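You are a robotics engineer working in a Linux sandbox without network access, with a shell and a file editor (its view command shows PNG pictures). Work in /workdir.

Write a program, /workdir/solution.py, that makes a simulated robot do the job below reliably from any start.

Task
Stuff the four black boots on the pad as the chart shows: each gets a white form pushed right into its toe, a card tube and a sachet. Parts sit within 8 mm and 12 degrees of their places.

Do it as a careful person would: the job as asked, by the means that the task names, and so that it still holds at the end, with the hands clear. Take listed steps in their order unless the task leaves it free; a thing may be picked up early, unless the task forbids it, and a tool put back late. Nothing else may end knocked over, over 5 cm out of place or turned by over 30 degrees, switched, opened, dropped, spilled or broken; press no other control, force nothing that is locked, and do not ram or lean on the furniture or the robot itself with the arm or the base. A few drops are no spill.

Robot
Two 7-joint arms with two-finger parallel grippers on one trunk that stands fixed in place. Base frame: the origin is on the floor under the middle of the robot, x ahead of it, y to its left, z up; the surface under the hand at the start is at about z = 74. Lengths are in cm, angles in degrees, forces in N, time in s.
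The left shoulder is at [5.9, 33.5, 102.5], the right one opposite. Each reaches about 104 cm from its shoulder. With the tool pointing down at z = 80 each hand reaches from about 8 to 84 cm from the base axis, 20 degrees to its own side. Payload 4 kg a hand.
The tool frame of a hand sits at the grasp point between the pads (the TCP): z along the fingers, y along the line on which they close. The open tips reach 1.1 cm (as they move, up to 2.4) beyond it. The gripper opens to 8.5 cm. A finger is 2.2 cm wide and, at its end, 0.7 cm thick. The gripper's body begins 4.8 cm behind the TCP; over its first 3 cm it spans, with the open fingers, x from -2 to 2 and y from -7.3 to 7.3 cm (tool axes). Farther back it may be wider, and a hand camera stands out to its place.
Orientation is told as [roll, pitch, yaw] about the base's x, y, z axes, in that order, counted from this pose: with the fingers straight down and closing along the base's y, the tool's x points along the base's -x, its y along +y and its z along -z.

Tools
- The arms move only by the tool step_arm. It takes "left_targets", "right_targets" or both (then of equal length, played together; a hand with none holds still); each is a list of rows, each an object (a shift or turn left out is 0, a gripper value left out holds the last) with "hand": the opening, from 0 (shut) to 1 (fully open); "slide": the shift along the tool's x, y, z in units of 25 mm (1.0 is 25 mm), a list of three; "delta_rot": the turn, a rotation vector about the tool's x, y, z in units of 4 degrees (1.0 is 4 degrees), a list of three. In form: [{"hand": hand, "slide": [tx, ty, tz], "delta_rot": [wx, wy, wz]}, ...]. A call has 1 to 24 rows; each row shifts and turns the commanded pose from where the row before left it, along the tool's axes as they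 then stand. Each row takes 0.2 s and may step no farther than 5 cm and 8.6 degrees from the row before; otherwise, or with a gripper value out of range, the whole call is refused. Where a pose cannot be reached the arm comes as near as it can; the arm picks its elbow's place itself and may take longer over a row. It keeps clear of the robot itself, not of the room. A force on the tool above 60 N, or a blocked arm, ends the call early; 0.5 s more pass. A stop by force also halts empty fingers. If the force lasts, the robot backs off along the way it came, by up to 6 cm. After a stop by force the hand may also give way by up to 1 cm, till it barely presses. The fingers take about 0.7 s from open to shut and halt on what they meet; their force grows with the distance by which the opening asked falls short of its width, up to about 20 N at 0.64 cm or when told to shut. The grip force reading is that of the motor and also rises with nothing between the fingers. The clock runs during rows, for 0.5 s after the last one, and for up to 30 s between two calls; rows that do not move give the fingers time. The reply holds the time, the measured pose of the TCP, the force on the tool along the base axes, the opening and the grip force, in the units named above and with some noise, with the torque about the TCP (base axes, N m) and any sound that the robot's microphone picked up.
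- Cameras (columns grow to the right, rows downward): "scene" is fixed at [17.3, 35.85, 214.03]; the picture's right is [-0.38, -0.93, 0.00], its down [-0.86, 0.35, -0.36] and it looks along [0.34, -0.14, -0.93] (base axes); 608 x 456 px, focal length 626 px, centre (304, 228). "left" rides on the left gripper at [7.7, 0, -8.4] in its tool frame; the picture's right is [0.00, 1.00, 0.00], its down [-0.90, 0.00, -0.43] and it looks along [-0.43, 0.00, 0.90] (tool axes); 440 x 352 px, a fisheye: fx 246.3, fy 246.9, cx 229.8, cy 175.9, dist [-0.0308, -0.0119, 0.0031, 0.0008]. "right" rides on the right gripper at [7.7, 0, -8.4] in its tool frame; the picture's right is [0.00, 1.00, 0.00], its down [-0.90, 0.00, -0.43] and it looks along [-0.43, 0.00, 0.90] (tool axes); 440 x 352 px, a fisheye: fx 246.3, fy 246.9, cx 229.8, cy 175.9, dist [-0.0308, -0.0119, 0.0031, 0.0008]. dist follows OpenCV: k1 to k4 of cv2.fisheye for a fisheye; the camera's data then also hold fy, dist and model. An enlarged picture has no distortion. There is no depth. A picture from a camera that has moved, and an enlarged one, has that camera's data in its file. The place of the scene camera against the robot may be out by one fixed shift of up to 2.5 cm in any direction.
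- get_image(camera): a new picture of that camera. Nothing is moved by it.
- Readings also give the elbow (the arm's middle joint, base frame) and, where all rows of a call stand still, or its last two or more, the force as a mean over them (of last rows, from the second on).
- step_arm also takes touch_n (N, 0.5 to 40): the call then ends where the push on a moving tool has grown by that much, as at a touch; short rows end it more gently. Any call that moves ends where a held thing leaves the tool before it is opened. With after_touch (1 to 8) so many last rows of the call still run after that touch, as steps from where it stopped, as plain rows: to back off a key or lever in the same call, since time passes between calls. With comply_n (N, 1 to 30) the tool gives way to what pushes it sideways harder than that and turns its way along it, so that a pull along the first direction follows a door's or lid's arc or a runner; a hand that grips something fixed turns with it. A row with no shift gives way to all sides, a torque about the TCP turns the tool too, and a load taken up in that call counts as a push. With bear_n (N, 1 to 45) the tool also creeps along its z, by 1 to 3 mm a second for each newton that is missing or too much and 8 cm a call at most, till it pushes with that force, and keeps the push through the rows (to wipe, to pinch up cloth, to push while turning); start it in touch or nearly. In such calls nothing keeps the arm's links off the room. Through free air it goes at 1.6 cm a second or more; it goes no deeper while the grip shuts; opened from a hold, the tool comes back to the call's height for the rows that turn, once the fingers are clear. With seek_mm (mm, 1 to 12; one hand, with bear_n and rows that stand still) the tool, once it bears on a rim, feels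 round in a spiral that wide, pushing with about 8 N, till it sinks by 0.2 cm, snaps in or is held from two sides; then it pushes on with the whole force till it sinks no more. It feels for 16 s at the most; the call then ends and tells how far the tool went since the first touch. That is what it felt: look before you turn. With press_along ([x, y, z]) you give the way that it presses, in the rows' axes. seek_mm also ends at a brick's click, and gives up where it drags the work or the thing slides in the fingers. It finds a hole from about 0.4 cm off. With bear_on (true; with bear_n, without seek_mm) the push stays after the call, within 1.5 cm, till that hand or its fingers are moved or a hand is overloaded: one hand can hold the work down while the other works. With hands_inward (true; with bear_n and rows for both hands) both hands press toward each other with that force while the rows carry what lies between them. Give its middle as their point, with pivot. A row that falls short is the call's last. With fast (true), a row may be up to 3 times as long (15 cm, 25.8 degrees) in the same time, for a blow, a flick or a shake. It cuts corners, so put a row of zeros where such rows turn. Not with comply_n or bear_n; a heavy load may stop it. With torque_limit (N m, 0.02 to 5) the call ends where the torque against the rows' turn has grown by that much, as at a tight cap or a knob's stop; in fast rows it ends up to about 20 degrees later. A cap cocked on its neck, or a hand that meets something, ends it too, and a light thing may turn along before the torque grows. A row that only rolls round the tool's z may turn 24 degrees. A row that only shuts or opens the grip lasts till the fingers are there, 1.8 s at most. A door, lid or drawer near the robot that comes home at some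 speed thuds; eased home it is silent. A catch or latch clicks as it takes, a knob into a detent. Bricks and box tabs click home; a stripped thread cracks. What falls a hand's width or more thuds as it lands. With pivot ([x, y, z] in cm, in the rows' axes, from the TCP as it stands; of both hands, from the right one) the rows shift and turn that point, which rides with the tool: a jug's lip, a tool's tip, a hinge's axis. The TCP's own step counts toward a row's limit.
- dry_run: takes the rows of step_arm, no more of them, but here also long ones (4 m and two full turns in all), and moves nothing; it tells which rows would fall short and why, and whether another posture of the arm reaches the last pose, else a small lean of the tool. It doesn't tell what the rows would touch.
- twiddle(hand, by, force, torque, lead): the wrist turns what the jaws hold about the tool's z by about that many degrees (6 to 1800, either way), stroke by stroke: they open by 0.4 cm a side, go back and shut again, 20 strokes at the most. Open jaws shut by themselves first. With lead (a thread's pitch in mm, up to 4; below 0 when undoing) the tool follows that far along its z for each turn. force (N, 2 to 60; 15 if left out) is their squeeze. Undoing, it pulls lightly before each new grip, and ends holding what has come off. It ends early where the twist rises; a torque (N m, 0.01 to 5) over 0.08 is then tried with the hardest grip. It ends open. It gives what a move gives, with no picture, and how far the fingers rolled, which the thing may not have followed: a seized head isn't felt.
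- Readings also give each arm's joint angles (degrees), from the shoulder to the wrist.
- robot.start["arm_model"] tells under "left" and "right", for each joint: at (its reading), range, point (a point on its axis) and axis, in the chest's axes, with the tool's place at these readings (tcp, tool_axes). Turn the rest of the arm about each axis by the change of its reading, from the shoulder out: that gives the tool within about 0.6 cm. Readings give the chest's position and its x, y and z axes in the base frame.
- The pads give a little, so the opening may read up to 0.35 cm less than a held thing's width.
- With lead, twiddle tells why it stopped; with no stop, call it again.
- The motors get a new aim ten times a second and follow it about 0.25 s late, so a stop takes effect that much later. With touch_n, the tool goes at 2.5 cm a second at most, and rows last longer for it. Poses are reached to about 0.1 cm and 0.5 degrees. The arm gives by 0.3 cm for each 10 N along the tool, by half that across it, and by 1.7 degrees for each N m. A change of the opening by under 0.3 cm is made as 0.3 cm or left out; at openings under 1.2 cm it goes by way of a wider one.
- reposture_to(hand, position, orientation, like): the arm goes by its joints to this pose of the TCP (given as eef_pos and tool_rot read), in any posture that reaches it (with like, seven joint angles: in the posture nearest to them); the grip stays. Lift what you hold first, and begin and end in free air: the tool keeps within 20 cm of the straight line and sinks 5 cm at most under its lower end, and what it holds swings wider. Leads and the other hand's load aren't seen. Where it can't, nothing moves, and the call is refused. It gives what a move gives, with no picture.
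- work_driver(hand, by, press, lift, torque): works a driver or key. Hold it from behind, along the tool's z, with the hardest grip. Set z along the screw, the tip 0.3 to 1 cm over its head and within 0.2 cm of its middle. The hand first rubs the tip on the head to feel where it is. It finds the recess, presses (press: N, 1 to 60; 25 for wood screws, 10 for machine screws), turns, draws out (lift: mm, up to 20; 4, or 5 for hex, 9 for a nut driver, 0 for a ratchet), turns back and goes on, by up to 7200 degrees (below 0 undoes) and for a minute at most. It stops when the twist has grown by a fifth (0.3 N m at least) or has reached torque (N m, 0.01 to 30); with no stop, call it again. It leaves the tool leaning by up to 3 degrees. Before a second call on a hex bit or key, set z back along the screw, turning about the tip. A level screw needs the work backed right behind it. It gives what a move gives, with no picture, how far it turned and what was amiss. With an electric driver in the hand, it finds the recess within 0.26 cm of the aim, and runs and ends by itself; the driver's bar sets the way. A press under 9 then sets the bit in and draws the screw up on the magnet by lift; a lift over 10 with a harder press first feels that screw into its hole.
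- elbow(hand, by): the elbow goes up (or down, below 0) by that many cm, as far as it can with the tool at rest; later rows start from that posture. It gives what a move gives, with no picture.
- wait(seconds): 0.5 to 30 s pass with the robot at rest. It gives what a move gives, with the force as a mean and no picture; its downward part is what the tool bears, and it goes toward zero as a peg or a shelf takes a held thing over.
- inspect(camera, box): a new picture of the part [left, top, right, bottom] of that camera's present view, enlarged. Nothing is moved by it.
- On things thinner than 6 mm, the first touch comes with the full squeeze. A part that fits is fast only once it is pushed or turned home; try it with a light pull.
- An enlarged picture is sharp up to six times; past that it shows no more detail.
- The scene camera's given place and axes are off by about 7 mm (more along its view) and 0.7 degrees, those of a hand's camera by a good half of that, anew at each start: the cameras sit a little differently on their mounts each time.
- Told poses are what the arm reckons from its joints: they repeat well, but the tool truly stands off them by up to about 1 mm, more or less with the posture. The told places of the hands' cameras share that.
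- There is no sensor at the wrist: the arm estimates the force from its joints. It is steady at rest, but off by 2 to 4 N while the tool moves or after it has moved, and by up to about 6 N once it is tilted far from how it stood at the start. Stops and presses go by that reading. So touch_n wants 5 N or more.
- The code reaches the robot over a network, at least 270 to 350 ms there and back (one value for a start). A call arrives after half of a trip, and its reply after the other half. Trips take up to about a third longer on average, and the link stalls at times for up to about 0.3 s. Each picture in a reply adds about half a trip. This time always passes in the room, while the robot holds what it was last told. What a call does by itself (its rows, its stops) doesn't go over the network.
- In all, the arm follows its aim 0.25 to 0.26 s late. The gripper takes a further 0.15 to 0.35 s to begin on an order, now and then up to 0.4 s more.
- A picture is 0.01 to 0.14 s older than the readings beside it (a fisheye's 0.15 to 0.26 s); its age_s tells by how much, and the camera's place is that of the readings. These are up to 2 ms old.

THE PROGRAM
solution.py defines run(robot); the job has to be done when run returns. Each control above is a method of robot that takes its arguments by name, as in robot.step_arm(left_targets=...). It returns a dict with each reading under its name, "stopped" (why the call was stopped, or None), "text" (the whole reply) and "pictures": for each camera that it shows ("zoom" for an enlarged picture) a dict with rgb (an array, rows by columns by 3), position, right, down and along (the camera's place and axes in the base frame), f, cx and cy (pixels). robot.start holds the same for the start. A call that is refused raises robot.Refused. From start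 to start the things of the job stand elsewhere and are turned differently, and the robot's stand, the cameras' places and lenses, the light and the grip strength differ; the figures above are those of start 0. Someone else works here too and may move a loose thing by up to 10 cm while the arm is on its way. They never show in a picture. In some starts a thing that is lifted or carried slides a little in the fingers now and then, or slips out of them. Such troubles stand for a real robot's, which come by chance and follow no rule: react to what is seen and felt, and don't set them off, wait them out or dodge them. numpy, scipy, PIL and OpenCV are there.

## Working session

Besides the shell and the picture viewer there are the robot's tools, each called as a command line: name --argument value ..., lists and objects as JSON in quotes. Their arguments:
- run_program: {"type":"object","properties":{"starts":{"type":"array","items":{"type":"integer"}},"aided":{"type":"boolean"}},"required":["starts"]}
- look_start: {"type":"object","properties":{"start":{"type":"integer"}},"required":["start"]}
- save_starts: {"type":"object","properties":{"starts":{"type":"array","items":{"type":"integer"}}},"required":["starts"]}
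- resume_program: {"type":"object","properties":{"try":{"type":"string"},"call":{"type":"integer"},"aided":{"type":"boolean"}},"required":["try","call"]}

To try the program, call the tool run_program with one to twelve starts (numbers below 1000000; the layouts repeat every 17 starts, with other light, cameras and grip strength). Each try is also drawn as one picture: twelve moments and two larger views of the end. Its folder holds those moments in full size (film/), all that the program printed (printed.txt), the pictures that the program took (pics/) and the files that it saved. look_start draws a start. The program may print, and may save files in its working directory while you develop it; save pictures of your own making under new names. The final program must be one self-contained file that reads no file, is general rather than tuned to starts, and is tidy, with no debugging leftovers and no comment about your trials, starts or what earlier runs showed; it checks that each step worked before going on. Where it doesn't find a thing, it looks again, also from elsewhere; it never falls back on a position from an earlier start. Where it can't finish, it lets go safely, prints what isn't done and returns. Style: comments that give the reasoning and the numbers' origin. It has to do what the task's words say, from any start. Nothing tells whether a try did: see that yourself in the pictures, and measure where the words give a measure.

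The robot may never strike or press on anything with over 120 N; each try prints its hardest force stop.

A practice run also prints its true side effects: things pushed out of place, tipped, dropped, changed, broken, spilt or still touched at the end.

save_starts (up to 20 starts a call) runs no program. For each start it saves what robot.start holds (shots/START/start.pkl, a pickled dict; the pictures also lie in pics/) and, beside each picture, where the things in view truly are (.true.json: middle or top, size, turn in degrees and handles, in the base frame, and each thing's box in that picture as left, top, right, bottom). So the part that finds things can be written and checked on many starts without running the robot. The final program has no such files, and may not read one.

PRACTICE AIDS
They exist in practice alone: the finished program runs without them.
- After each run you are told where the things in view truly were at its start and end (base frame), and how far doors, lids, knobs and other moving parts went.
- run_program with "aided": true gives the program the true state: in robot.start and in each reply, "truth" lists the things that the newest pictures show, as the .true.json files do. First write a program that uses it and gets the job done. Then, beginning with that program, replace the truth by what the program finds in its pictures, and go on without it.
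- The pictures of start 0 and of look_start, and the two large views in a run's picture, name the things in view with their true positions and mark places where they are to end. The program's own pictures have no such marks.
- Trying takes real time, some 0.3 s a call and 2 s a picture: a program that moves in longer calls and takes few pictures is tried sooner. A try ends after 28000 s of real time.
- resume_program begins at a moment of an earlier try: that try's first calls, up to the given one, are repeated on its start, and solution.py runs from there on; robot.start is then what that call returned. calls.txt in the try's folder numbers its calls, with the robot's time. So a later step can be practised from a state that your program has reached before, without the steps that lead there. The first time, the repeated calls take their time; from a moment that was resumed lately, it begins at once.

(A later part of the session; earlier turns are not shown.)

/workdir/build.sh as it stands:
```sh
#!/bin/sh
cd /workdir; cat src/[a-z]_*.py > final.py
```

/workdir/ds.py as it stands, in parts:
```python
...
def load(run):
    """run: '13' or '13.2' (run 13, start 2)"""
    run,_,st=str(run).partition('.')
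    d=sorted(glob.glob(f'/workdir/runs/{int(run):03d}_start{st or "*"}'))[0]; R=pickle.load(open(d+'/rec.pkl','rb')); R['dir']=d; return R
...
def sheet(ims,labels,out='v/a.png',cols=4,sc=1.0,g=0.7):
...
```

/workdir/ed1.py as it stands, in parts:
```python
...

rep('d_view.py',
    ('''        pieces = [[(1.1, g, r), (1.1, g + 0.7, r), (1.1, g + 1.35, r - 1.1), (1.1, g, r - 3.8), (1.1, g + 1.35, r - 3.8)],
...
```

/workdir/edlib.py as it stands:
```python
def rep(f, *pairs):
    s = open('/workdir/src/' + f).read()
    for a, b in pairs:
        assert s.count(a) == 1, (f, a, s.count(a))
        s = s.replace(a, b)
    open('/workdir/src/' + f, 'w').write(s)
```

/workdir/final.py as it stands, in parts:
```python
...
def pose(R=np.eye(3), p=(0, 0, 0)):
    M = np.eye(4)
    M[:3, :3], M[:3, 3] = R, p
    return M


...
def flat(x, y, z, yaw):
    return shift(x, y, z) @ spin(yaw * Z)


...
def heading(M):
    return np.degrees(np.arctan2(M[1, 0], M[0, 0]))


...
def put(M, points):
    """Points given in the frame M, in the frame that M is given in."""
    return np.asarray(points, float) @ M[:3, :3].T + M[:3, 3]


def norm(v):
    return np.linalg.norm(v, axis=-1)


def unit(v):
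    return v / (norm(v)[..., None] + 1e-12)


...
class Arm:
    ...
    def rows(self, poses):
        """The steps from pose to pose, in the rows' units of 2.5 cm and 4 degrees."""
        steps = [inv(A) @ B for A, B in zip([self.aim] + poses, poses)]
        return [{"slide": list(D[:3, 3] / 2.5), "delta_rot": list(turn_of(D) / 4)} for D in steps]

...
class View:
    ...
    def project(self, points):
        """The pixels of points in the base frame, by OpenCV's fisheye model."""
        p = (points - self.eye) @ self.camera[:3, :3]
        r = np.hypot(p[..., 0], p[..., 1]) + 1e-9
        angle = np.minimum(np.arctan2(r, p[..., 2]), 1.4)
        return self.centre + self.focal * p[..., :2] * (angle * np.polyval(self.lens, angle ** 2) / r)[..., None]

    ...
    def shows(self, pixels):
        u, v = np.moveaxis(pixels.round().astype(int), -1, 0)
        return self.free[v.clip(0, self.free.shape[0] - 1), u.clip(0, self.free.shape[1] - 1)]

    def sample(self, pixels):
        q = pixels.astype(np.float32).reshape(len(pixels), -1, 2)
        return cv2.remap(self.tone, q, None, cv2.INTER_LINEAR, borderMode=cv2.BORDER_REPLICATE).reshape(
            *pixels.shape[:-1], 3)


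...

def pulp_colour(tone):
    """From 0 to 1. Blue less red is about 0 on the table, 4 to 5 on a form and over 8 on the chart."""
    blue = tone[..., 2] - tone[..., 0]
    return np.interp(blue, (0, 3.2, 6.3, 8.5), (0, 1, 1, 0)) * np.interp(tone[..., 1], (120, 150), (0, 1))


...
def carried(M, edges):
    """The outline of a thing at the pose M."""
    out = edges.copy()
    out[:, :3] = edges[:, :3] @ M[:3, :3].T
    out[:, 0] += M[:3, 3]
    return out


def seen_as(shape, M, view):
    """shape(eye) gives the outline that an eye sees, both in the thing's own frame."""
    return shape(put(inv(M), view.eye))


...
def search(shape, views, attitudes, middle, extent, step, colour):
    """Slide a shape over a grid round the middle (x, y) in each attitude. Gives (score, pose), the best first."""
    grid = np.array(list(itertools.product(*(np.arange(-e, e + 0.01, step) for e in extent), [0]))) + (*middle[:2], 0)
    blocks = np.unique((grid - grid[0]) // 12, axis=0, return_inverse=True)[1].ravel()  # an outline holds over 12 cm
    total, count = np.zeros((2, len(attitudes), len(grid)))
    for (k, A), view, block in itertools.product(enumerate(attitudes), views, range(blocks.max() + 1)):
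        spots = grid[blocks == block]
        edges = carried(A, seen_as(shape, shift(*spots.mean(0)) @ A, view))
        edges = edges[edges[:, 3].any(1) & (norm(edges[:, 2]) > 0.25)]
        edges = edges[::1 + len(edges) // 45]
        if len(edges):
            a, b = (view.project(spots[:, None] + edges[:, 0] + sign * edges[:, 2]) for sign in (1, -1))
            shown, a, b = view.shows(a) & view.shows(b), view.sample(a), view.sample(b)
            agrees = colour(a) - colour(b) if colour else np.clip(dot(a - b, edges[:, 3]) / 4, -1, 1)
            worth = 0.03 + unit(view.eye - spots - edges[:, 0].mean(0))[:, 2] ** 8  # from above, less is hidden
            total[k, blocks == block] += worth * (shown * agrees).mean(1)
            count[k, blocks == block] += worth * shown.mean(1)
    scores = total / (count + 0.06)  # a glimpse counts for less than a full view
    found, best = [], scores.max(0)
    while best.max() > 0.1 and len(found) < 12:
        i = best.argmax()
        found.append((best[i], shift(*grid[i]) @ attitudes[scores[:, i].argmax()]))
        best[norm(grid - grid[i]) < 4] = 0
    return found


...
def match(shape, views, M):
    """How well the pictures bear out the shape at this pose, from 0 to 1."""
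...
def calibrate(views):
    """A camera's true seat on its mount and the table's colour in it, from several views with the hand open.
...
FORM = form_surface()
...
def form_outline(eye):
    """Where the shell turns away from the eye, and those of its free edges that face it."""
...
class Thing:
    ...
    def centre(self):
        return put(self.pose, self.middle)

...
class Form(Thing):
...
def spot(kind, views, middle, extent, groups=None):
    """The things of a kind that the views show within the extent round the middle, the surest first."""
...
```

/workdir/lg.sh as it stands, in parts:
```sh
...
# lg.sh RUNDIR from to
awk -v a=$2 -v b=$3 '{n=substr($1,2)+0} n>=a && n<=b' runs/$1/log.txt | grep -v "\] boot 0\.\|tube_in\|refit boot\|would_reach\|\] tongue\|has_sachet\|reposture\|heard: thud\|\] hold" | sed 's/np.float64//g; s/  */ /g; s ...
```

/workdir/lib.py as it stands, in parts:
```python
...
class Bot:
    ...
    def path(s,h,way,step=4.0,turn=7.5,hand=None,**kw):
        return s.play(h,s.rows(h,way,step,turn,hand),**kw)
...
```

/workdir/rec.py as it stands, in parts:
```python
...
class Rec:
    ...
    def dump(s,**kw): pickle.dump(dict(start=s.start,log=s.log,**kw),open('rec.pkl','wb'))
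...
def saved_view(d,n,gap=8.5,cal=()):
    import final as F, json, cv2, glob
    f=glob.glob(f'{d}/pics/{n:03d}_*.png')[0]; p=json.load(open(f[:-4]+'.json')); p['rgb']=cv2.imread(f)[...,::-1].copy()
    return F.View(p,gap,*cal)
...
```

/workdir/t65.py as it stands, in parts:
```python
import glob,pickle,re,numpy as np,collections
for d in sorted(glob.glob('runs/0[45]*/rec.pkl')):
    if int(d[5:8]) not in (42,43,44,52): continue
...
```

View /workdir/v/a.png

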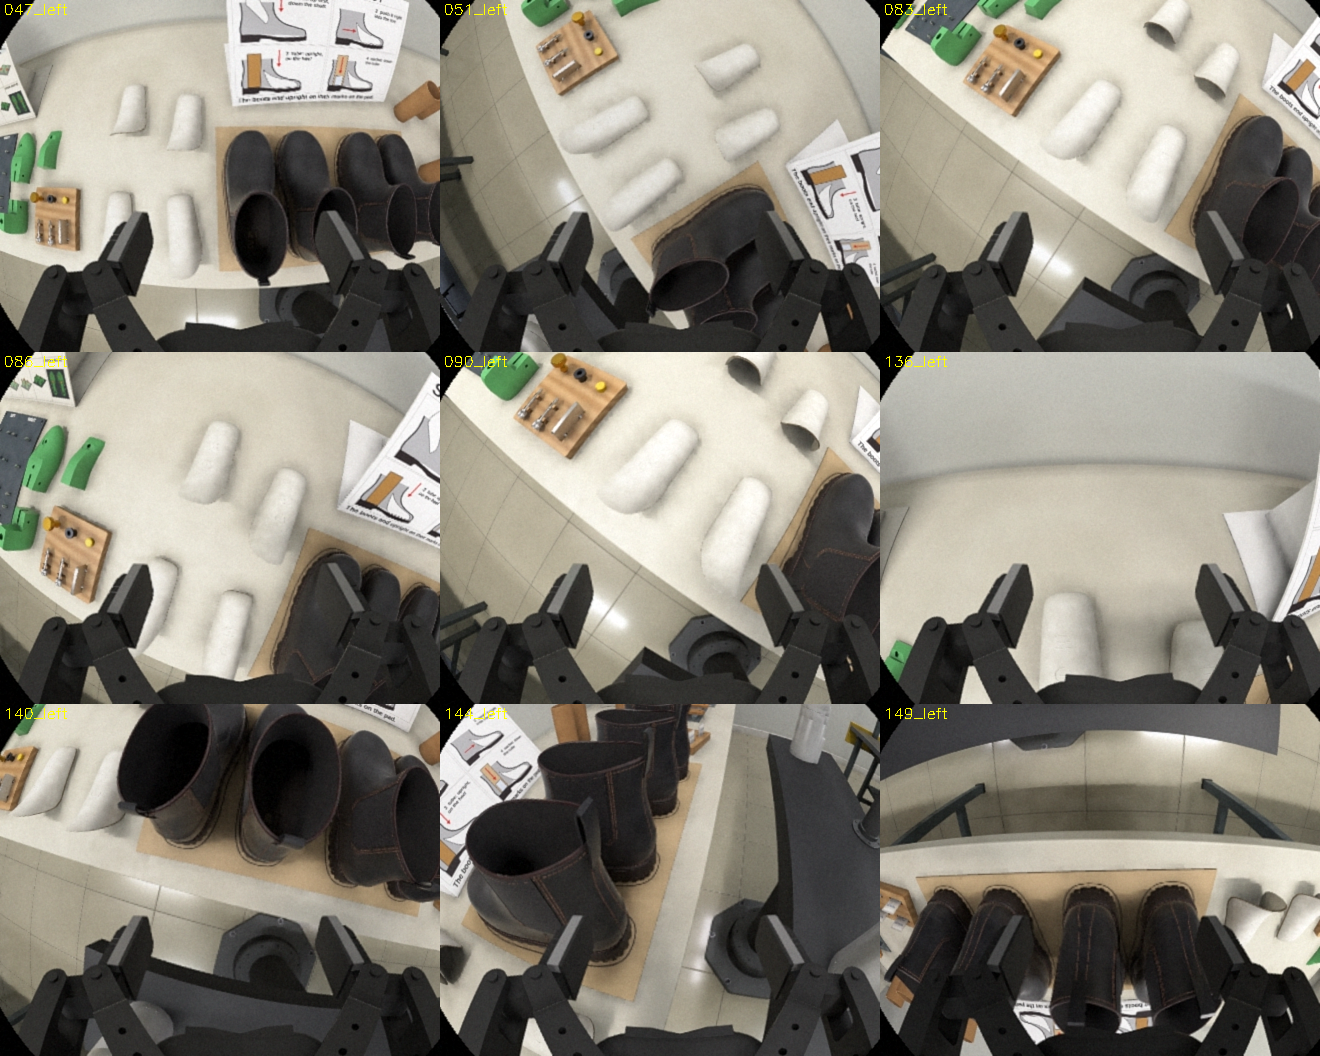

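```bash
cd /workdir && cat > t66.py <<'E'
import pickle,numpy as np,rec,cv2,ds
from final import *
np.set_printoptions(precision=2,suppress=True,linewidth=200)
d='runs/055_start122'; cal=pickle.load(open(d+'/rec.pkl','rb'))['cal']['left']
T=[(42,47.6,7),(42.4,62.3,-1),(65,47.4,-2),(68.8,60.9,4)]
ns=[44,47,51,56,60,63,83,86,90,95,99,104]
V={n:rec.saved_view(d,n,8.5,cal) for n in ns}
ims=[]
for n in (51,83,86,90):
    v=V[n]; b=v.tone[...,2]-v.tone[...,0]
    ims.append(cv2.applyColorMap(np.uint8(np.clip((b+4)*16,0,255)),cv2.COLORMAP_JET)[...,::-1])
    for x,y,a in T:
        M=flat(x,y,74,a); p=v.project(put(M,FORM[4:16:2,8:23:3].reshape(-1,3))); q=v.project(put(M,[(i,j,0) for i in range(-6,8,2) for j in (-5.5,5.5)]))
        ok=v.shows(p)
        if ok.mean()>0.5:
            u=p.round().astype(int)[ok]; w=q.round().astype(int)[v.shows(q)]
            print(n,(x,y),'form rgb',v.rgb[u[:,1],u[:,0]].mean(0),'b-r',np.median(b[u[:,1],u[:,0]]),'| table',np.median(v.rgb[w[:,1],w[:,0]],0),np.median(b[w[:,1],w[:,0]]),'match',round(match(form_outline,[v],M),2))
ds.sheet(ims,['51','83','86','90'],cols=2,sc=1.3,g=1)
for vs in ([44,47,51,56,60,63,83,86],[90,95,99,104]):
    S=search(Form.shape,[V[n] for n in vs],Form.standing,(52,54),(32,22),0.9,Form.colour)
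    print(vs,[(round(s,2),M[:2,3].round(1),round(heading(M))) for s,M in S[:7]])
    print([(round(t.score,2),t.centre.round(1)) for t in spot(Form,[V[n] for n in vs],(52,54),(32,22))])
E
python t66.py | sed 's/np.float64//g; s/array//g'
```

```text
51 (42, 47.6) form rgb [212.73 210.03 202.27] b-r 6.6524887 | table [197.5 191.5 177.5] 1.9116287 match 0.35
51 (42.4, 62.3) form rgb [221.3  219.1  211.37] b-r 7.5013123 | table [215.5 211.  197.5] 3.3745575 match 0.33
51 (65, 47.4) form rgb [213.8  210.23 201.33] b-r 5.7019196 | table [191.  184.5 168. ] -0.42106628 match 0.42
51 (68.8, 60.9) form rgb [218.6  215.43 206.27] b-r 6.40065 | table [202.5 195.5 178.5] -0.19638062 match 0.48
83 (42, 47.6) form rgb [235.73 232.97 224.93] b-r 7.735283 | table [213.  206.5 192.5] 1.3862686 match 0.41
83 (42.4, 62.3) form rgb [243.43 240.5  232.97] b-r 7.8887253 | table [231.  226.5 210.5] 2.5828323 match 0.44
83 (65, 47.4) form rgb [238.27 234.33 224.3 ] b-r 6.153244 | table [213.5 207.  189. ] -0.6149368 match 0.48
83 (68.8, 60.9) form rgb [240.5  237.08 226.58] b-r 6.345764 | table [221.  214.5 195.5] -0.60705566 match 0.44
86 (42, 47.6) form rgb [228.65 224.95 216.05] b-r 6.731735 | table [218. 213. 198.] 2.0114899 match 0.37
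86 (65, 47.4) form rgb [214.57 210.6  199.9 ] b-r 4.6672974 | table [192.5 187.  170.5] -0.11190796 match 0.44
86 (68.8, 60.9) form rgb [227.77 224.87 214.87] b-r 6.0499268 | table [212. 206. 188.] -0.22740936 match 0.43
90 (42, 47.6) form rgb [238.43 235.17 226.63] b-r 6.9158325 | table [228. 222. 205.] 1.7971191 match 0.43
90 (42.4, 62.3) form rgb [247.1  244.63 237.1 ] b-r 8.25074 | table [237. 232. 217.] 2.4416733 match 0.46
90 (65, 47.4) form rgb [244.27 240.7  230.4 ] b-r 5.9983826 | table [216.  209.  190.5] -0.56479645 match 0.55
[44, 47, 51, 56, 60, 63, 83, 86] [((0.66), ([65. , 47.3]), 0), ((0.65), ([69.5, 60.8]), 15), ((0.45), ([59.6, 48.2]), 0), ((0.42), ([39.8, 68. ]), 0), ((0.38), ([35.3, 65.3]), 45), ((0.38), ([69.5, 65.3]), -30), ((0.37), ([64.1, 61.7]), 0)]
[((0.62), ([68.6, 61.2, 77. ])), ((0.58), ([64.7, 47.6, 77. ]))]
[90, 95, 99, 104] [((0.51), ([66.8, 47.3]), -15), ((0.33), ([50.6, 55.4]), -15), ((0.33), ([73.1, 46.4]), -15), ((0.32), ([62.3, 48.2]), 0), ((0.31), ([72.2, 62.6]), -15), ((0.3), ([48.8, 51.8]), 0), ((0.29), ([41.6, 47.3]), 0)]
[((0.67), ([64.8, 47.5, 77. ]))]
```

View /workdir/v/a.png

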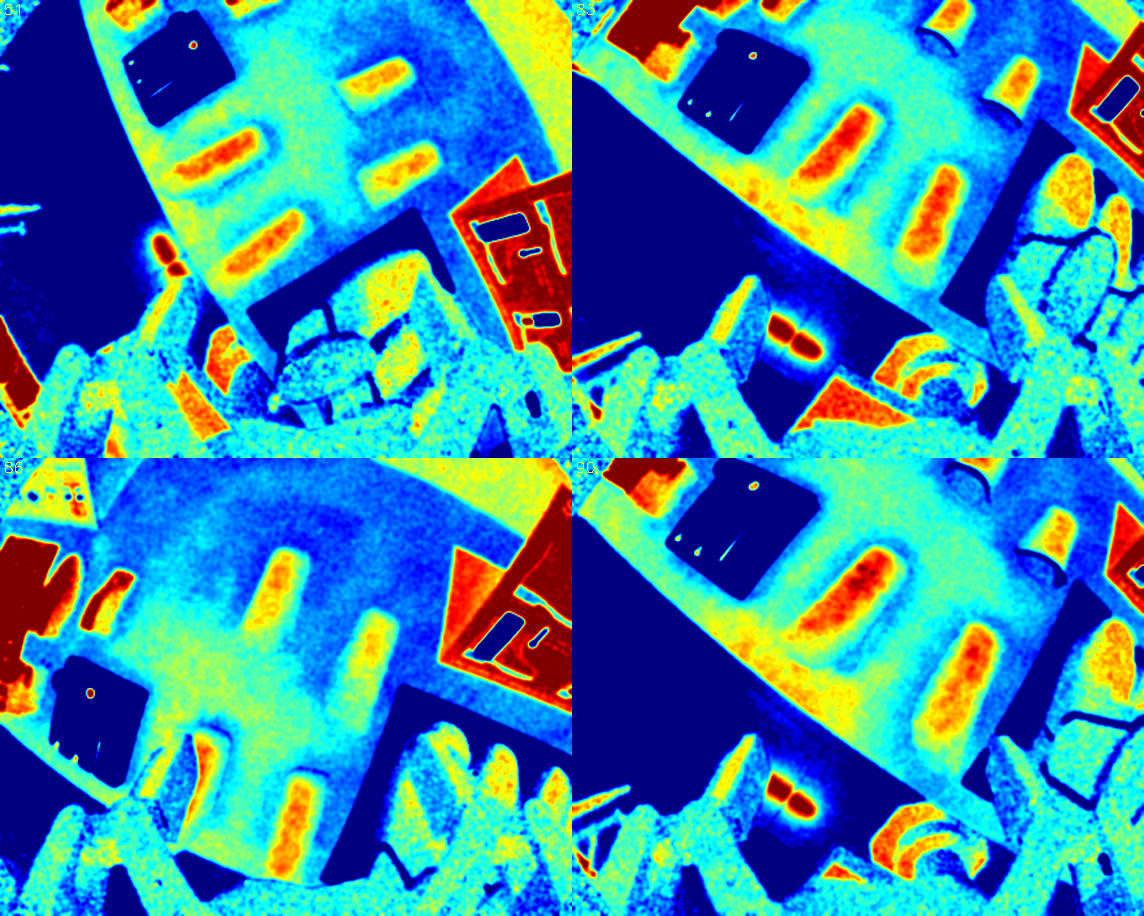

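```bash
cd /workdir && cat > mkforms.py <<'E'
"""dev: data set for the form search: the left survey and the two looks, per start"""
import glob,json,pickle,re,os,numpy as np,rec,sys
from final import *
LAY={}
for s in range(17):
    T=json.load(open(f'shots/{s}/pics/000_scene.true.json')); T=T if isinstance(T,list) else T['things']
    LAY[s]=T
D=pickle.load(open('formset.pkl','rb')) if os.path.exists('formset.pkl') else {}
for d in sorted(glob.glob('runs/0*_start*'),reverse=True):
    run,st=int(d[5:8]),int(d.split('start')[1])
    if run<36 or st in D: continue
    fs=sorted(glob.glob(d+'/pics/*_left.json'))[1:]
    if len(fs)<12: continue
    ns=[int(f.split('/')[-1].split('_')[0]) for f in fs]; P=[json.load(open(f))['position'] for f in fs]
    pad=[t for t in LAY[st%17] if 'pad' in t['name']][0]['centre']
    extra=[n for n,p in zip(ns[6:13],P[6:13]) if p[2]>113 and p[1]>pad[1]+25][:2]
    if len(extra)<2 or ns[0]>70: continue
    cal=calibrate([rec.saved_view(d,n) for n in ns[:6]])
    D[st]=dict(d=d,ns=ns[:6]+extra,cal=cal,pad=pad,forms=[(*t['centre'][:2],t['yaw']) for t in LAY[st%17] if 'form' in t['name']])
pickle.dump(D,open('formset.pkl','wb')); print(len(D),sorted(D))
E
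ls shots | tr '\n' ' '; time python mkforms.py
```

```text
0 1 10 105 109 11 112 12 122 13 14 15 16 2 3 4 5 6 7 8 9 42 [1, 2, 4, 5, 7, 8, 9, 10, 12, 13, 15, 51, 52, 53, 54, 56, 58, 60, 62, 64, 66, 67, 103, 104, 105, 106, 107, 108, 109, 110, 111, 112, 113, 114, 115, 116, 117, 118, 119, 120, 121, 122]
real	0m52.747s
user	1m6.769s
sys	0m5.980s
```

save_starts --starts '[200,201,202,203,204,205,206,207,208,209,210,211,212,213,214,215,216,217,218,219]'

```text
shots/200: start.pkl, pics/000_scene.true.json, pics/000_right.true.json, pics/000_left.true.json
shots/201: start.pkl, pics/000_scene.true.json, pics/000_right.true.json, pics/000_left.true.json
shots/202: start.pkl, pics/000_scene.true.json, pics/000_right.true.json, pics/000_left.true.json
shots/203: start.pkl, pics/000_scene.true.json, pics/000_right.true.json, pics/000_left.true.json
shots/204: start.pkl, pics/000_scene.true.json, pics/000_right.true.json, pics/000_left.true.json
shots/205: start.pkl, pics/000_scene.true.json, pics/000_right.true.json, pics/000_left.true.json
shots/206: start.pkl, pics/000_scene.true.json, pics/000_right.true.json, pics/000_left.true.json
shots/207: start.pkl, pics/000_scene.true.json, pics/000_right.true.json, pics/000_left.true.json
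shots/208: start.pkl, pics/000_scene.true.json, pics/000_right.true.json, pics/000_left.true.json
shots/209: start.pkl, pics/000_scene.true.json, pics/000_right.true.json, pics/000_left.true.json
shots/210: start.pkl, pics/000_scene.true.json, pics/000_right.true.json, pics/000_left.true.json
shots/211: start.pkl, pics/000_scene.true.json, pics/000_right.true.json, pics/000_left.true.json
shots/212: start.pkl, pics/000_scene.true.json, pics/000_right.true.json, pics/000_left.true.json
shots/213: start.pkl, pics/000_scene.true.json, pics/000_right.true.json, pics/000_left.true.json
shots/214: start.pkl, pics/000_scene.true.json, pics/000_right.true.json, pics/000_left.true.json
shots/215: start.pkl, pics/000_scene.true.json, pics/000_right.true.json, pics/000_left.true.json
shots/216: start.pkl, pics/000_scene.true.json, pics/000_right.true.json, pics/000_left.true.json
shots/217: start.pkl, pics/000_scene.true.json, pics/000_right.true.json, pics/000_left.true.json
shots/218: start.pkl, pics/000_scene.true.json, pics/000_right.true.json, pics/000_left.true.json
shots/219: start.pkl, pics/000_scene.true.json, pics/000_right.true.json, pics/000_left.true.json
```

```bash
cd /workdir && cat > t67.py <<'E'
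import pickle,numpy as np,rec,json,glob
from final import *
np.set_printoptions(precision=1,suppress=True,linewidth=200)
D=pickle.load(open('formset.pkl','rb'))
full={}
for st,e in sorted(D.items()):
    if len(e['forms'])>=len(full.get(st%17,[])): full[st%17]=e['forms']
print({k:len(v) for k,v in full.items()})
for st,e in sorted(D.items()):
    V=[rec.saved_view(e['d'],n,8.5,e['cal']) for n in e['ns']]; out=[]
    for x,y,a in e['forms']:
        M=flat(x,y,74,a); F,T,G=[],[],[]
        for v in V[-2:]:
            b=v.tone[...,2]-v.tone[...,0]
            p=v.project(put(M,FORM[4:16:2,8:23:3].reshape(-1,3))); q=v.project(put(M,[(i,j,0) for i in range(-6,8,2) for j in (-5.5,5.5)]))
            u=p.round().astype(int)[v.shows(p)]; w=q.round().astype(int)[v.shows(q)]
            F+=list(b[u[:,1],u[:,0]]); T+=list(b[w[:,1],w[:,0]]); G+=list(v.rgb[u[:,1],u[:,0],1])
        out.append(f'{np.median(F):4.1f}/{np.median(T):4.1f}/{np.median(G):3.0f}')
    print(st,'  '.join(out))
E
python t67.py
```

```text
{1: 4, 2: 4, 4: 4, 5: 4, 7: 4, 8: 4, 9: 4, 10: 4, 12: 4, 13: 4, 15: 4, 0: 4, 3: 4, 11: 4, 16: 4, 6: 4, 14: 4}
1  4.7/ 1.0/141   5.2/ 0.9/150   4.6/-0.7/139   4.6/-0.2/139
2  4.3/ 0.5/212   5.6/ 0.9/225   4.4/-0.2/206   4.7/ 0.2/213
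4  4.5/ 1.0/201   4.8/ 1.1/215   4.4/-1.4/204   4.1/-0.3/202
5  4.3/ 0.7/190   4.2/ 1.1/200   3.8/ 0.1/189   4.0/ 0.7/189
7  4.6/-0.1/170   4.4/ 0.7/176   4.0/-1.0/168   4.3/ 0.5/175
8  4.0/ 0.5/173   4.3/ 1.0/191   4.1/-0.0/182   4.1/ 0.7/188
9  4.7/ 1.0/163   4.8/ 0.7/180   4.1/-0.0/172   4.2/ 0.5/166
10  4.8/ 0.3/186   5.0/ 0.4/201   4.6/-0.3/198   4.6/ 0.3/194
12  4.9/ 0.3/188   4.9/ 1.3/207   4.3/-1.2/198   4.6/ 0.8/198
13  4.3/ 0.5/174   4.5/ 1.0/186   4.0/-0.0/175   4.4/ 0.4/181
15  5.1/-0.8/180   5.3/ 0.8/198   4.7/-0.7/188   4.9/ 1.1/198
51  4.6/ 0.6/206   4.6/ 1.1/220   4.1/-0.8/194   4.1/-0.6/190
52  4.3/-0.0/127   5.3/-0.2/140   4.8/-1.2/144   4.7/-0.6/136
53  4.5/ 1.0/174   4.6/ 1.3/191   4.2/-0.0/181   4.3/ 0.3/188
54  4.3/ 0.7/180   4.5/ 1.0/187   4.2/-0.2/181   4.1/-0.2/194
56  4.9/ 0.6/145   5.2/ 0.5/156   4.7/ 0.2/150   4.8/-0.0/148
58  4.4/-0.0/187   4.5/ 0.6/206   4.1/-0.8/204   4.3/ 0.3/204
60  4.4/ 0.7/180   4.8/ 0.9/186   4.2/-0.2/174   4.4/ 0.4/181
62  4.5/ 0.9/167   4.8/ 1.3/179   4.5/-2.1/167   4.6/ 0.7/172
64  4.5/ 1.0/155   4.7/ 2.1/167   4.5/ 0.2/163   5.1/ 1.1/160
66  5.4/ 0.9/132   5.8/ 1.5/152   4.9/-0.1/139   5.4/ 0.8/147
67  4.2/ 1.0/180   4.5/ 1.1/194   4.0/-0.8/180   4.1/ 0.6/188
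103  4.7/ 0.8/237   4.5/ 1.0/249   4.5/-0.2/228   4.6/ 0.4/229
104  4.2/ 0.4/187   4.5/ 0.9/201   4.3/ 0.2/188   4.4/ 0.4/196
105  4.4/ 0.3/142   4.9/ 0.2/163   4.4/-0.2/159   4.5/-0.2/156
106  4.4/ 0.4/141   4.6/ 0.8/149   4.4/-0.7/139   4.3/-0.4/138
107  4.7/ 0.5/221   7.5/ 1.1/238   4.8/-0.1/227   5.7/ 0.3/232
108  4.7/ 0.7/227   4.9/ 1.0/233   4.2/-0.1/220   4.5/-0.1/221
109  4.5/ 0.4/204   5.0/ 0.7/208   4.1/-0.8/196   4.2/ 0.3/204
110  4.6/ 1.0/185   4.9/ 1.4/201   4.4/-0.2/192   4.4/ 0.9/192
111  4.8/ 1.0/220   4.7/ 1.1/230   4.2/-0.1/218   4.9/ 0.5/226
112  4.8/ 0.6/184   4.9/ 0.7/194   4.8/ 0.3/183   4.8/ 0.7/190
113  5.0/ 0.6/220   5.7/ 0.7/226   5.1/-2.7/222   5.2/ 0.2/222
114  4.5/ 0.6/206   5.0/ 1.3/223   4.3/-0.7/214   4.3/ 0.5/216
115  4.3/-0.1/167   4.5/ 0.1/182   4.6/-0.1/188   4.2/ 0.8/191
116  4.6/ 0.4/226   5.5/ 1.0/238   4.4/-0.6/206   3.8/-0.5/208
117  4.6/ 0.2/182   4.9/ 1.1/196   4.7/-0.4/184   4.8/ 1.2/196
118  3.9/ 0.4/211   4.3/ 1.1/223   3.7/-0.7/213   4.0/ 0.4/222
119  3.9/ 0.7/223   3.8/ 0.5/230   3.9/-0.3/220   3.7/-0.7/220
120  4.9/ 0.9/166   5.0/ 1.5/171   4.5/-0.6/166   4.5/ 0.3/169
121  4.6/-0.1/151   5.7/ 0.1/169   5.8/-0.2/172   5.4/-0.0/164
122  7.2/ 1.6/236   7.5/ 2.7/240   5.0/-0.4/226   6.1/-0.3/232
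```

```bash
cd /workdir && python - <<'E'
from edlib import rep
rep('d_view.py',
('''def pulp_colour(tone):
    """From 0 to 1. Blue less red is about 0 on the table, 4 to 5 on a form and over 8 on the chart."""
    blue = tone[..., 2] - tone[..., 0]
    return np.interp(blue, (0, 3.2, 6.3, 8.5), (0, 1, 1, 0)) * np.interp(tone[..., 1], (120, 150), (0, 1))
''','''def pulp_colour(*sides):
    """How much more like pulp the tones inside an outline are than those outside it, from -1 to 1.

    Blue less red is -1 to 4 on the table, as the light's colour changes over it; so the table just outside sets the
    level. A form lies 3 to 6.5 above that, the chart over 9.
    """
    red, green, blue = np.moveaxis(sides, -1, 0)
    level = np.median((blue - red)[1], -1, keepdims=True).clip(-1, 4)
    inside, outside = np.interp(blue - red - level, (0, 3, 7, 9.5), (0, 1, 1, 0)) * np.interp(green, (120, 150), (0, 1))
    return inside - outside
'''),
("agrees = colour(a) - colour(b) if colour","agrees = colour(a, b) if colour"))
E
./build.sh; awk 'length>120' final.py
cat > t68.py <<'E'
import pickle,numpy as np,rec,json,glob,sys,importlib
F=importlib.import_module(sys.argv[1]); globals().update({k:v for k,v in vars(F).items() if k[0]!='_'})
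np.set_printoptions(precision=1,suppress=True,linewidth=200)
D=pickle.load(open('formset.pkl','rb')); rows=[]
for st,e in sorted(D.items()):
    if len(sys.argv)>2 and st not in eval(sys.argv[2]): continue
    V=[rec.saved_view(e['d'],n,8.5,e['cal']) for n in e['ns']]; T=np.array(e['forms'])[:,:2]
    mid=np.add(e['pad'][:2],(2,38))
    S=search(Form.shape,V,Form.standing,mid,(32,22),0.9,Form.colour)
    tr=[max([s for s,M in S if norm(M[:2,3]-t)<2.5],default=0) for t in T]
    fa=max([(s,*M[:2,3]-e['pad'][:2]) for s,M in S if norm(M[:2,3]-T).min()>7],default=(0,0,0))
    rows.append((st,min(tr),*fa))
R=np.array(rows); print(sys.argv[1],'true min',[(int(r[0]),round(float(r[1]),2)) for r in R[R[:,1].argsort()][:7]],'median',np.median(R[:,1]).round(2))
print('false max',[(int(r[0]),round(float(r[2]),2),int(r[3]),int(r[4])) for r in R[(-R[:,2]).argsort()][:7]],'median',np.median(R[:,2]).round(2))
E
(OMP_NUM_THREADS=1 python t68.py fallback3 > /tmp/a.txt &  OMP_NUM_THREADS=1 python t68.py final > /tmp/b.txt; wait); cat /tmp/a.txt /tmp/b.txt
```

```text
fallback3 true min [(122, 0.0), (66, 0.34), (110, 0.36), (8, 0.38), (111, 0.39), (116, 0.39), (53, 0.39)] median 0.43
false max [(122, 0.37, -14, 50), (60, 0.37, 14, 15), (119, 0.36, 23, 23), (66, 0.35, 12, 16), (54, 0.35, 14, 16), (10, 0.35, 19, 26), (105, 0.34, 8, 34)] median 0.14
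final true min [(122, 0.0), (66, 0.4), (110, 0.41), (116, 0.42), (53, 0.43), (9, 0.44), (54, 0.44)] median 0.48
false max [(122, 0.39, -15, 44), (111, 0.38, -14, 42), (119, 0.36, 23, 23), (9, 0.35, -15, 42), (105, 0.35, 8, 34), (12, 0.35, 0, 30), (67, 0.35, -3, 42)] median 0.0
```

```bash
cd /workdir && cat > t69.py <<'E'
import pickle,numpy as np,rec,json,glob,sys,cv2,ds
from final import *
np.set_printoptions(precision=2,suppress=True,linewidth=200)
D=pickle.load(open('formset.pkl','rb')); ims=[];lab=[]
for st in (122,66,110):
    e=D[st]; V=[rec.saved_view(e['d'],n,8.5,e['cal']) for n in e['ns']]
    S=search(Form.shape,V,Form.standing,np.add(e['pad'][:2],(2,38)),(32,22),0.9,Form.colour)
    print(st,[(round(float(s),2),*M[:2,3].round(1).tolist(),round(heading(M))) for s,M in S])
    for x,y,a in e['forms']:
        M=flat(x,y,74,a); row=[]
        for v in V:
            ed=carried(M,seen_as(Form.shape,M,v)); ed=ed[ed[:,3].any(1)&(norm(ed[:,2])>0.25)]
            A,B=(v.project(ed[None,:,0]+s*ed[:,2]) for s in (1,-1)); sh=v.shows(A)&v.shows(B)
            ag=pulp_colour(v.sample(A),v.sample(B)); w=0.03+unit(v.eye-ed[:,0].mean(0))[2]**8
            row.append(f'{(ag*sh).sum()/max(1,sh.sum()):5.2f}/{sh.mean()*w:.2f}')
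        print('  ',(x,y),*row)
    for v in V[-2:]:
        b=v.tone[...,2]-v.tone[...,0]; im=cv2.applyColorMap(np.uint8(np.clip((b+4)*16,0,255)),cv2.COLORMAP_JET)[...,::-1].copy()
        for x,y,a in e['forms']:
            M=flat(x,y,74,a); ed=carried(M,seen_as(Form.shape,M,v)); ed=ed[ed[:,3].any(1)&(norm(ed[:,2])>0.25)]
            for s,c in ((1,(0,0,0)),(-1,(255,255,255))):
                for p in v.project(ed[:,0]+s*ed[:,2]).round().astype(int): cv2.circle(im,tuple(p.tolist()),0,c,-1)
        ims.append(im); lab.append(str(st))
ds.sheet(ims[:4],lab[:4],cols=2,sc=1.5,g=1)
E
python t69.py
```

```text
122 [(0.71, 65.8, 47.9, 0), (0.67, 69.4, 61.4, 15), (0.52, 41.5, 64.1, -15), (0.47, 60.4, 47.9, 0), (0.46, 64.9, 62.3, 0), (0.43, 40.6, 49.7, -15), (0.42, 37.0, 64.1, -15), (0.39, 34.3, 60.5, 45), (0.38, 42.4, 59.6, 45), (0.35, 64.0, 44.3, 30), (0.35, 69.4, 65.9, -45), (0.35, 35.2, 67.7, -45)]
   (42.0, 47.6)  0.33/0.52  0.24/0.90  0.45/0.95  0.31/0.40  0.27/0.28 -0.03/0.27  0.76/0.80  0.45/0.26
   (42.4, 62.3)  0.28/0.11  0.44/0.20  0.24/0.82  0.42/0.08  0.16/0.10  0.00/0.00  0.44/0.71  0.02/0.23
   (65.0, 47.4)  0.68/0.33  0.68/0.43  0.78/0.57  0.71/0.42  0.60/0.17  0.62/0.29  0.59/0.17  0.75/0.77
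   (68.8, 60.9)  0.68/0.13  0.55/0.22  0.60/0.42  0.61/0.14  0.56/0.07  0.00/0.01  0.42/0.08  0.62/0.64
66 [(0.71, 69.6, 53.7, 0), (0.67, 61.5, 65.4, -30), (0.59, 39.9, 62.7, 0), (0.47, 57.9, 67.2, -30), (0.45, 66.0, 51.9, 15), (0.43, 67.8, 57.3, -45), (0.43, 60.6, 60.9, 30), (0.4, 41.7, 52.8, 0), (0.36, 61.5, 51.9, 15), (0.34, 63.3, 40.2, 0), (0.33, 35.4, 61.8, 15), (0.33, 42.6, 57.3, -45)]
   (43.1, 52.8)  0.36/0.38  0.29/0.56  0.44/0.98  0.44/0.30 -0.06/0.19  0.00/0.00  0.68/0.80  0.23/0.24
   (40.4, 62.8)  0.72/0.10  0.62/0.10  0.68/0.73  0.77/0.09  0.70/0.09  0.00/0.00  0.70/0.95  0.46/0.23
   (68.0, 53.3)  0.86/0.19  0.84/0.30  0.81/0.50  0.79/0.25  0.75/0.10  0.84/0.14  0.64/0.15  0.71/0.74
   (61.2, 65.5)  0.39/0.01  0.82/0.27  0.85/0.58  0.84/0.08  0.74/0.07  0.00/0.00  0.87/0.27  0.69/0.98
110 [(0.68, 67.7, 54.6, 0), (0.67, 64.1, 64.5, 0), (0.6, 45.2, 63.6, -15), (0.42, 69.5, 58.2, -45), (0.41, 45.2, 51.9, 0), (0.38, 64.1, 52.8, 15), (0.37, 40.7, 64.5, -15), (0.35, 69.5, 51.0, 30), (0.34, 40.7, 51.9, 0), (0.32, 65.9, 68.1, -45), (0.32, 55.1, 64.5, 15), (0.31, 59.6, 64.5, 0)]
   (45.7, 51.8)  0.35/0.42  0.31/0.62  0.35/1.02  0.41/0.36  0.12/0.22  0.00/0.08  0.62/0.89  0.13/0.12
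   (45.5, 63.5)  0.42/0.07  0.62/0.33  0.51/0.83  0.72/0.08  0.67/0.09  0.00/0.00  0.62/0.99  0.17/0.16
   (67.6, 53.9)  0.66/0.20  0.71/0.32  0.81/0.53  0.71/0.24  0.62/0.11  0.59/0.16  0.79/0.29  0.60/0.97
   (64.0, 64.3)  0.77/0.08  0.67/0.25  0.76/0.53  0.53/0.13  0.53/0.07  0.00/0.00  0.77/0.39  0.52/0.97
```

View /workdir/v/a.png

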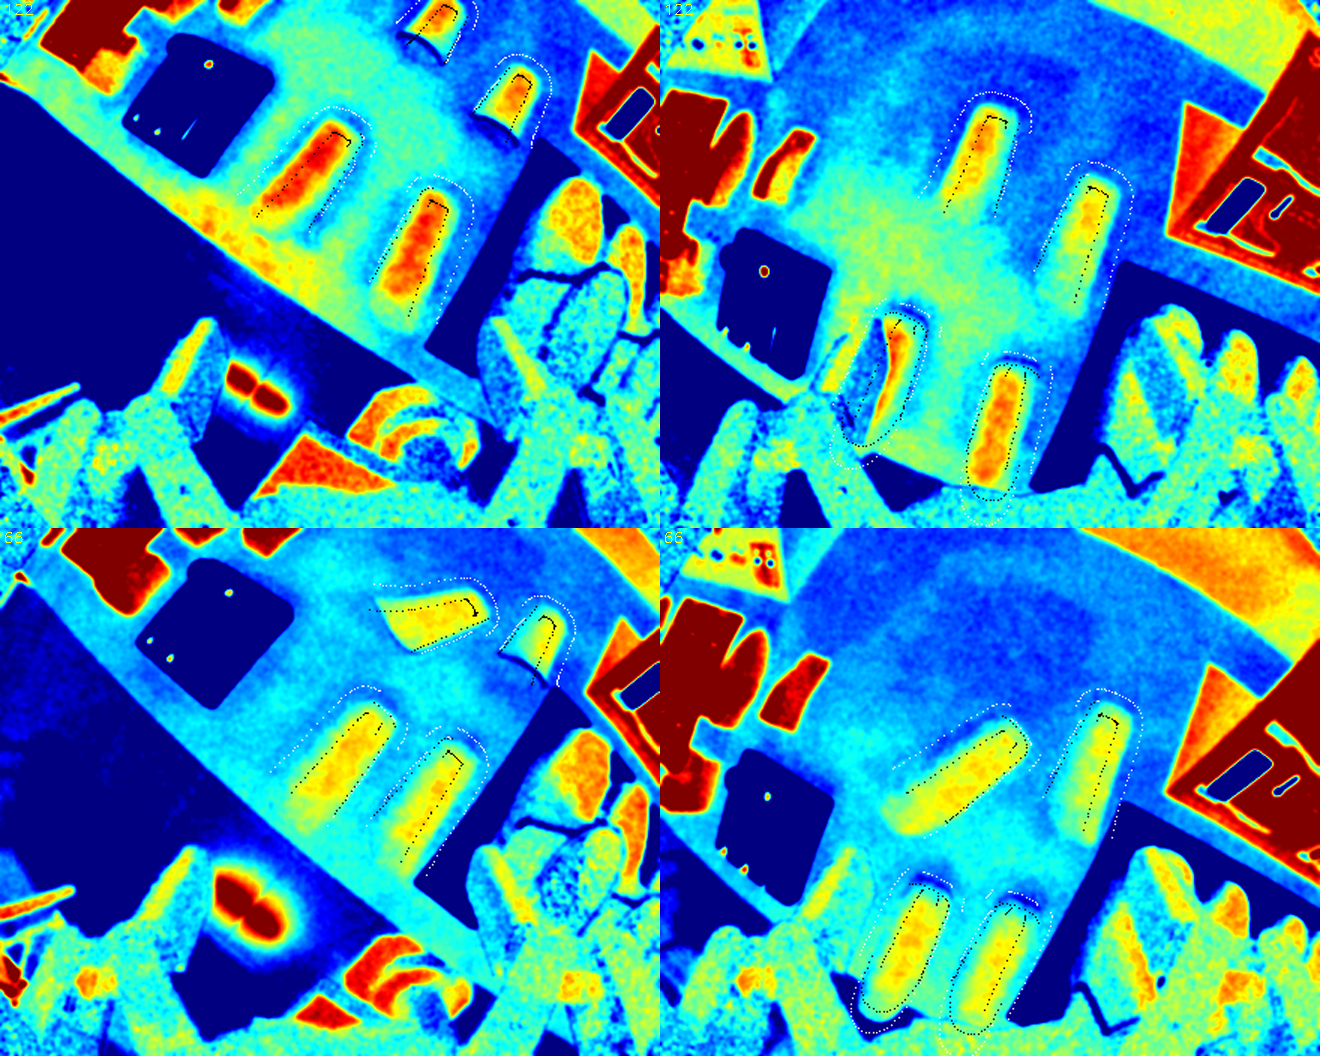

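```bash
cd /workdir && cat > t70.py <<'E'
import pickle,numpy as np,rec,json,glob,sys,importlib,final as F
from final import *
from multiprocessing import Pool
D=pickle.load(open('formset.pkl','rb'))
def variant(step,lo,hi):
    def shape(eye):
        e=form_outline(eye); k=norm(e[:,2])>1.2; e[k,2]*=step/1.5; return e
    def colour(*sides):
        red,green,blue=np.moveaxis(sides,-1,0)
        level=np.median((blue-red)[1],-1,keepdims=True).clip(-1,4)
        i,o=np.interp(blue-red-level,(lo,hi,7,9.5),(0,1,1,0))*np.interp(green,(120,150),(0,1)); return i-o
    return shape,colour
VAR=eval(sys.argv[1]); STS=eval(sys.argv[2]) if len(sys.argv)>2 else sorted(D)
def one(st):
    e=D[st]; V=[rec.saved_view(e['d'],n,8.5,e['cal']) for n in e['ns']]; T=np.array(e['forms'])[:,:2]; out=[]
    for v in VAR:
        shape,colour=variant(*v)
        S=search(shape,V,Form.standing,np.add(e['pad'][:2],(2,38)),(32,22),0.9,colour)
        tr=[max([(s,norm(M[:2,3]-t)) for s,M in S if norm(M[:2,3]-t)<4],default=(0,4)) for t in T]
        fa=max([s for s,M in S if norm(M[:2,3]-T).min()>8],default=0)
        out.append((min(s for s,_ in tr),max(d for _,d in tr),fa))
    return out
if __name__=='__main__':
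    R=np.array(Pool(2).map(one,STS))
    for k,v in enumerate(VAR):
        r=R[:,k]; print(v,'true',np.sort(r[:,0])[:3].round(2),np.median(r[:,0]).round(2),'err',np.sort(r[:,1])[-3:].round(1),np.median(r[:,1]).round(1),'false',np.sort(r[:,2])[-3:].round(2),np.median(r[:,2]).round(2))
E
time OMP_NUM_THREADS=1 python t70.py "[(1.5,0,3),(2,0,3),(2.5,0,3),(1.5,0,2),(2,0,2),(2,0.5,2.5),(2,0,4),(1.1,0,2)]" "[122,66,110,116,53,9,54,111,107,119,12,60,113,121]"
```

```text
(1.5, 0, 3) true [0.4  0.41 0.42] 0.45 err [1.6 1.7 2.5] 1.2 false [0.35 0.36 0.39] 0.33
(2, 0, 3) true [0.44 0.46 0.46] 0.5 err [2.  2.2 2.5] 1.5 false [0.41 0.41 0.43] 0.38
(2.5, 0, 3) true [0.48 0.48 0.5 ] 0.55 err [2.1 2.1 2.5] 1.7 false [0.43 0.44 0.46] 0.0
(1.5, 0, 2) true [0.44 0.44 0.46] 0.51 err [1.6 1.6 2.5] 1.2 false [0.38 0.38 0.41] 0.36
(2, 0, 2) true [0.47 0.48 0.49] 0.54 err [2.  2.  2.5] 1.3 false [0.41 0.42 0.42] 0.38
(2, 0.5, 2.5) true [0.46 0.47 0.49] 0.52 err [2.1 2.2 2.5] 1.5 false [0.42 0.43 0.45] 0.39
(2, 0, 4) true [0.38 0.4  0.4 ] 0.45 err [1.7 2.2 2.5] 1.5 false [0.38 0.38 0.41] 0.3
(1.1, 0, 2) true [0.39 0.39 0.39] 0.44 err [1.4 1.6 1.7] 1.2 false [0.31 0.33 0.34] 0.0
real	2m26.639s
user	4m15.342s
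sys	0m0.335s
```

```bash
cd /workdir && sed -i 's/(0, 3, 7, 9.5)/(0, 2, 7, 9.5)/' src/d_view.py && ./build.sh && cat > t71.py <<'E'
import pickle,numpy as np,rec,json,glob,sys,importlib,final as F
from final import *
from multiprocessing import Pool
D=pickle.load(open('formset.pkl','rb'))
STS=eval(sys.argv[1]) if len(sys.argv)>1 else sorted(D)
def one(st):
    e=D[st]; V=[rec.saved_view(e['d'],n,8.5,e['cal']) for n in e['ns']]; T=np.array(e['forms'])
    found=spot(Form,V,np.add(e['pad'][:2],(2,38)),(32,22))
    tr=[min([(norm(f.pose[:2,3]-t[:2]),abs(heading(f.pose)-t[2]),f.score) for f in found[:4]],default=(9,0,0)) for t in T]
    fa=[(round(float(f.score),2),*f.pose[:2,3].round().tolist()) for f in found if norm(f.pose[:2,3]-T[:,:2]).min()>3]
    return f"{st}: err {max(t[0] for t in tr):.1f} {max(t[1] for t in tr):.0f} score {min(t[2] for t in tr):.2f} {fa or ''}"
if __name__=='__main__': print(' | '.join(Pool(2).map(one,STS)))
E
time OMP_NUM_THREADS=1 python t71.py
```

```text
1: err 0.3 1 score 0.41  | 2: err 0.7 1 score 0.44  | 4: err 0.4 1 score 0.45  | 5: err 0.4 1 score 0.37  | 7: err 0.3 1 score 0.43  | 8: err 0.4 1 score 0.40  | 9: err 0.4 1 score 0.41  | 10: err 0.3 1 score 0.52  | 12: err 0.2 1 score 0.45  | 13: err 0.3 1 score 0.47  | 15: err 0.3 1 score 0.40  | 51: err 0.4 1 score 0.47  | 52: err 0.3 1 score 0.45  | 53: err 0.5 1 score 0.37  | 54: err 0.4 1 score 0.36  | 56: err 0.3 1 score 0.43  | 58: err 0.3 0 score 0.45  | 60: err 0.5 0 score 0.40  | 62: err 0.4 0 score 0.49  | 64: err 0.3 1 score 0.44  | 66: err 0.2 0 score 0.37  | 67: err 0.4 1 score 0.45  | 103: err 0.3 1 score 0.37  | 104: err 0.3 1 score 0.43  | 105: err 0.4 1 score 0.48  | 106: err 0.3 1 score 0.42  | 107: err 0.4 1 score 0.51  | 108: err 0.5 1 score 0.44  | 109: err 0.3 0 score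 0.49  | 110: err 0.4 0 score 0.45  | 111: err 0.3 0 score 0.47  | 112: err 0.3 1 score 0.50  | 113: err 0.4 0 score 0.53  | 114: err 0.4 1 score 0.39  | 115: err 0.4 1 score 0.48  | 116: err 0.5 1 score 0.44  | 117: err 0.4 0 score 0.42  | 118: err 0.4 1 score 0.42  | 119: err 0.3 1 score 0.48  | 120: err 0.2 1 score 0.41  | 121: err 0.2 1 score 0.54  | 122: err 15.0 8 score 0.54 
real	2m35.563s
user	4m23.077s
sys	0m7.959s
```

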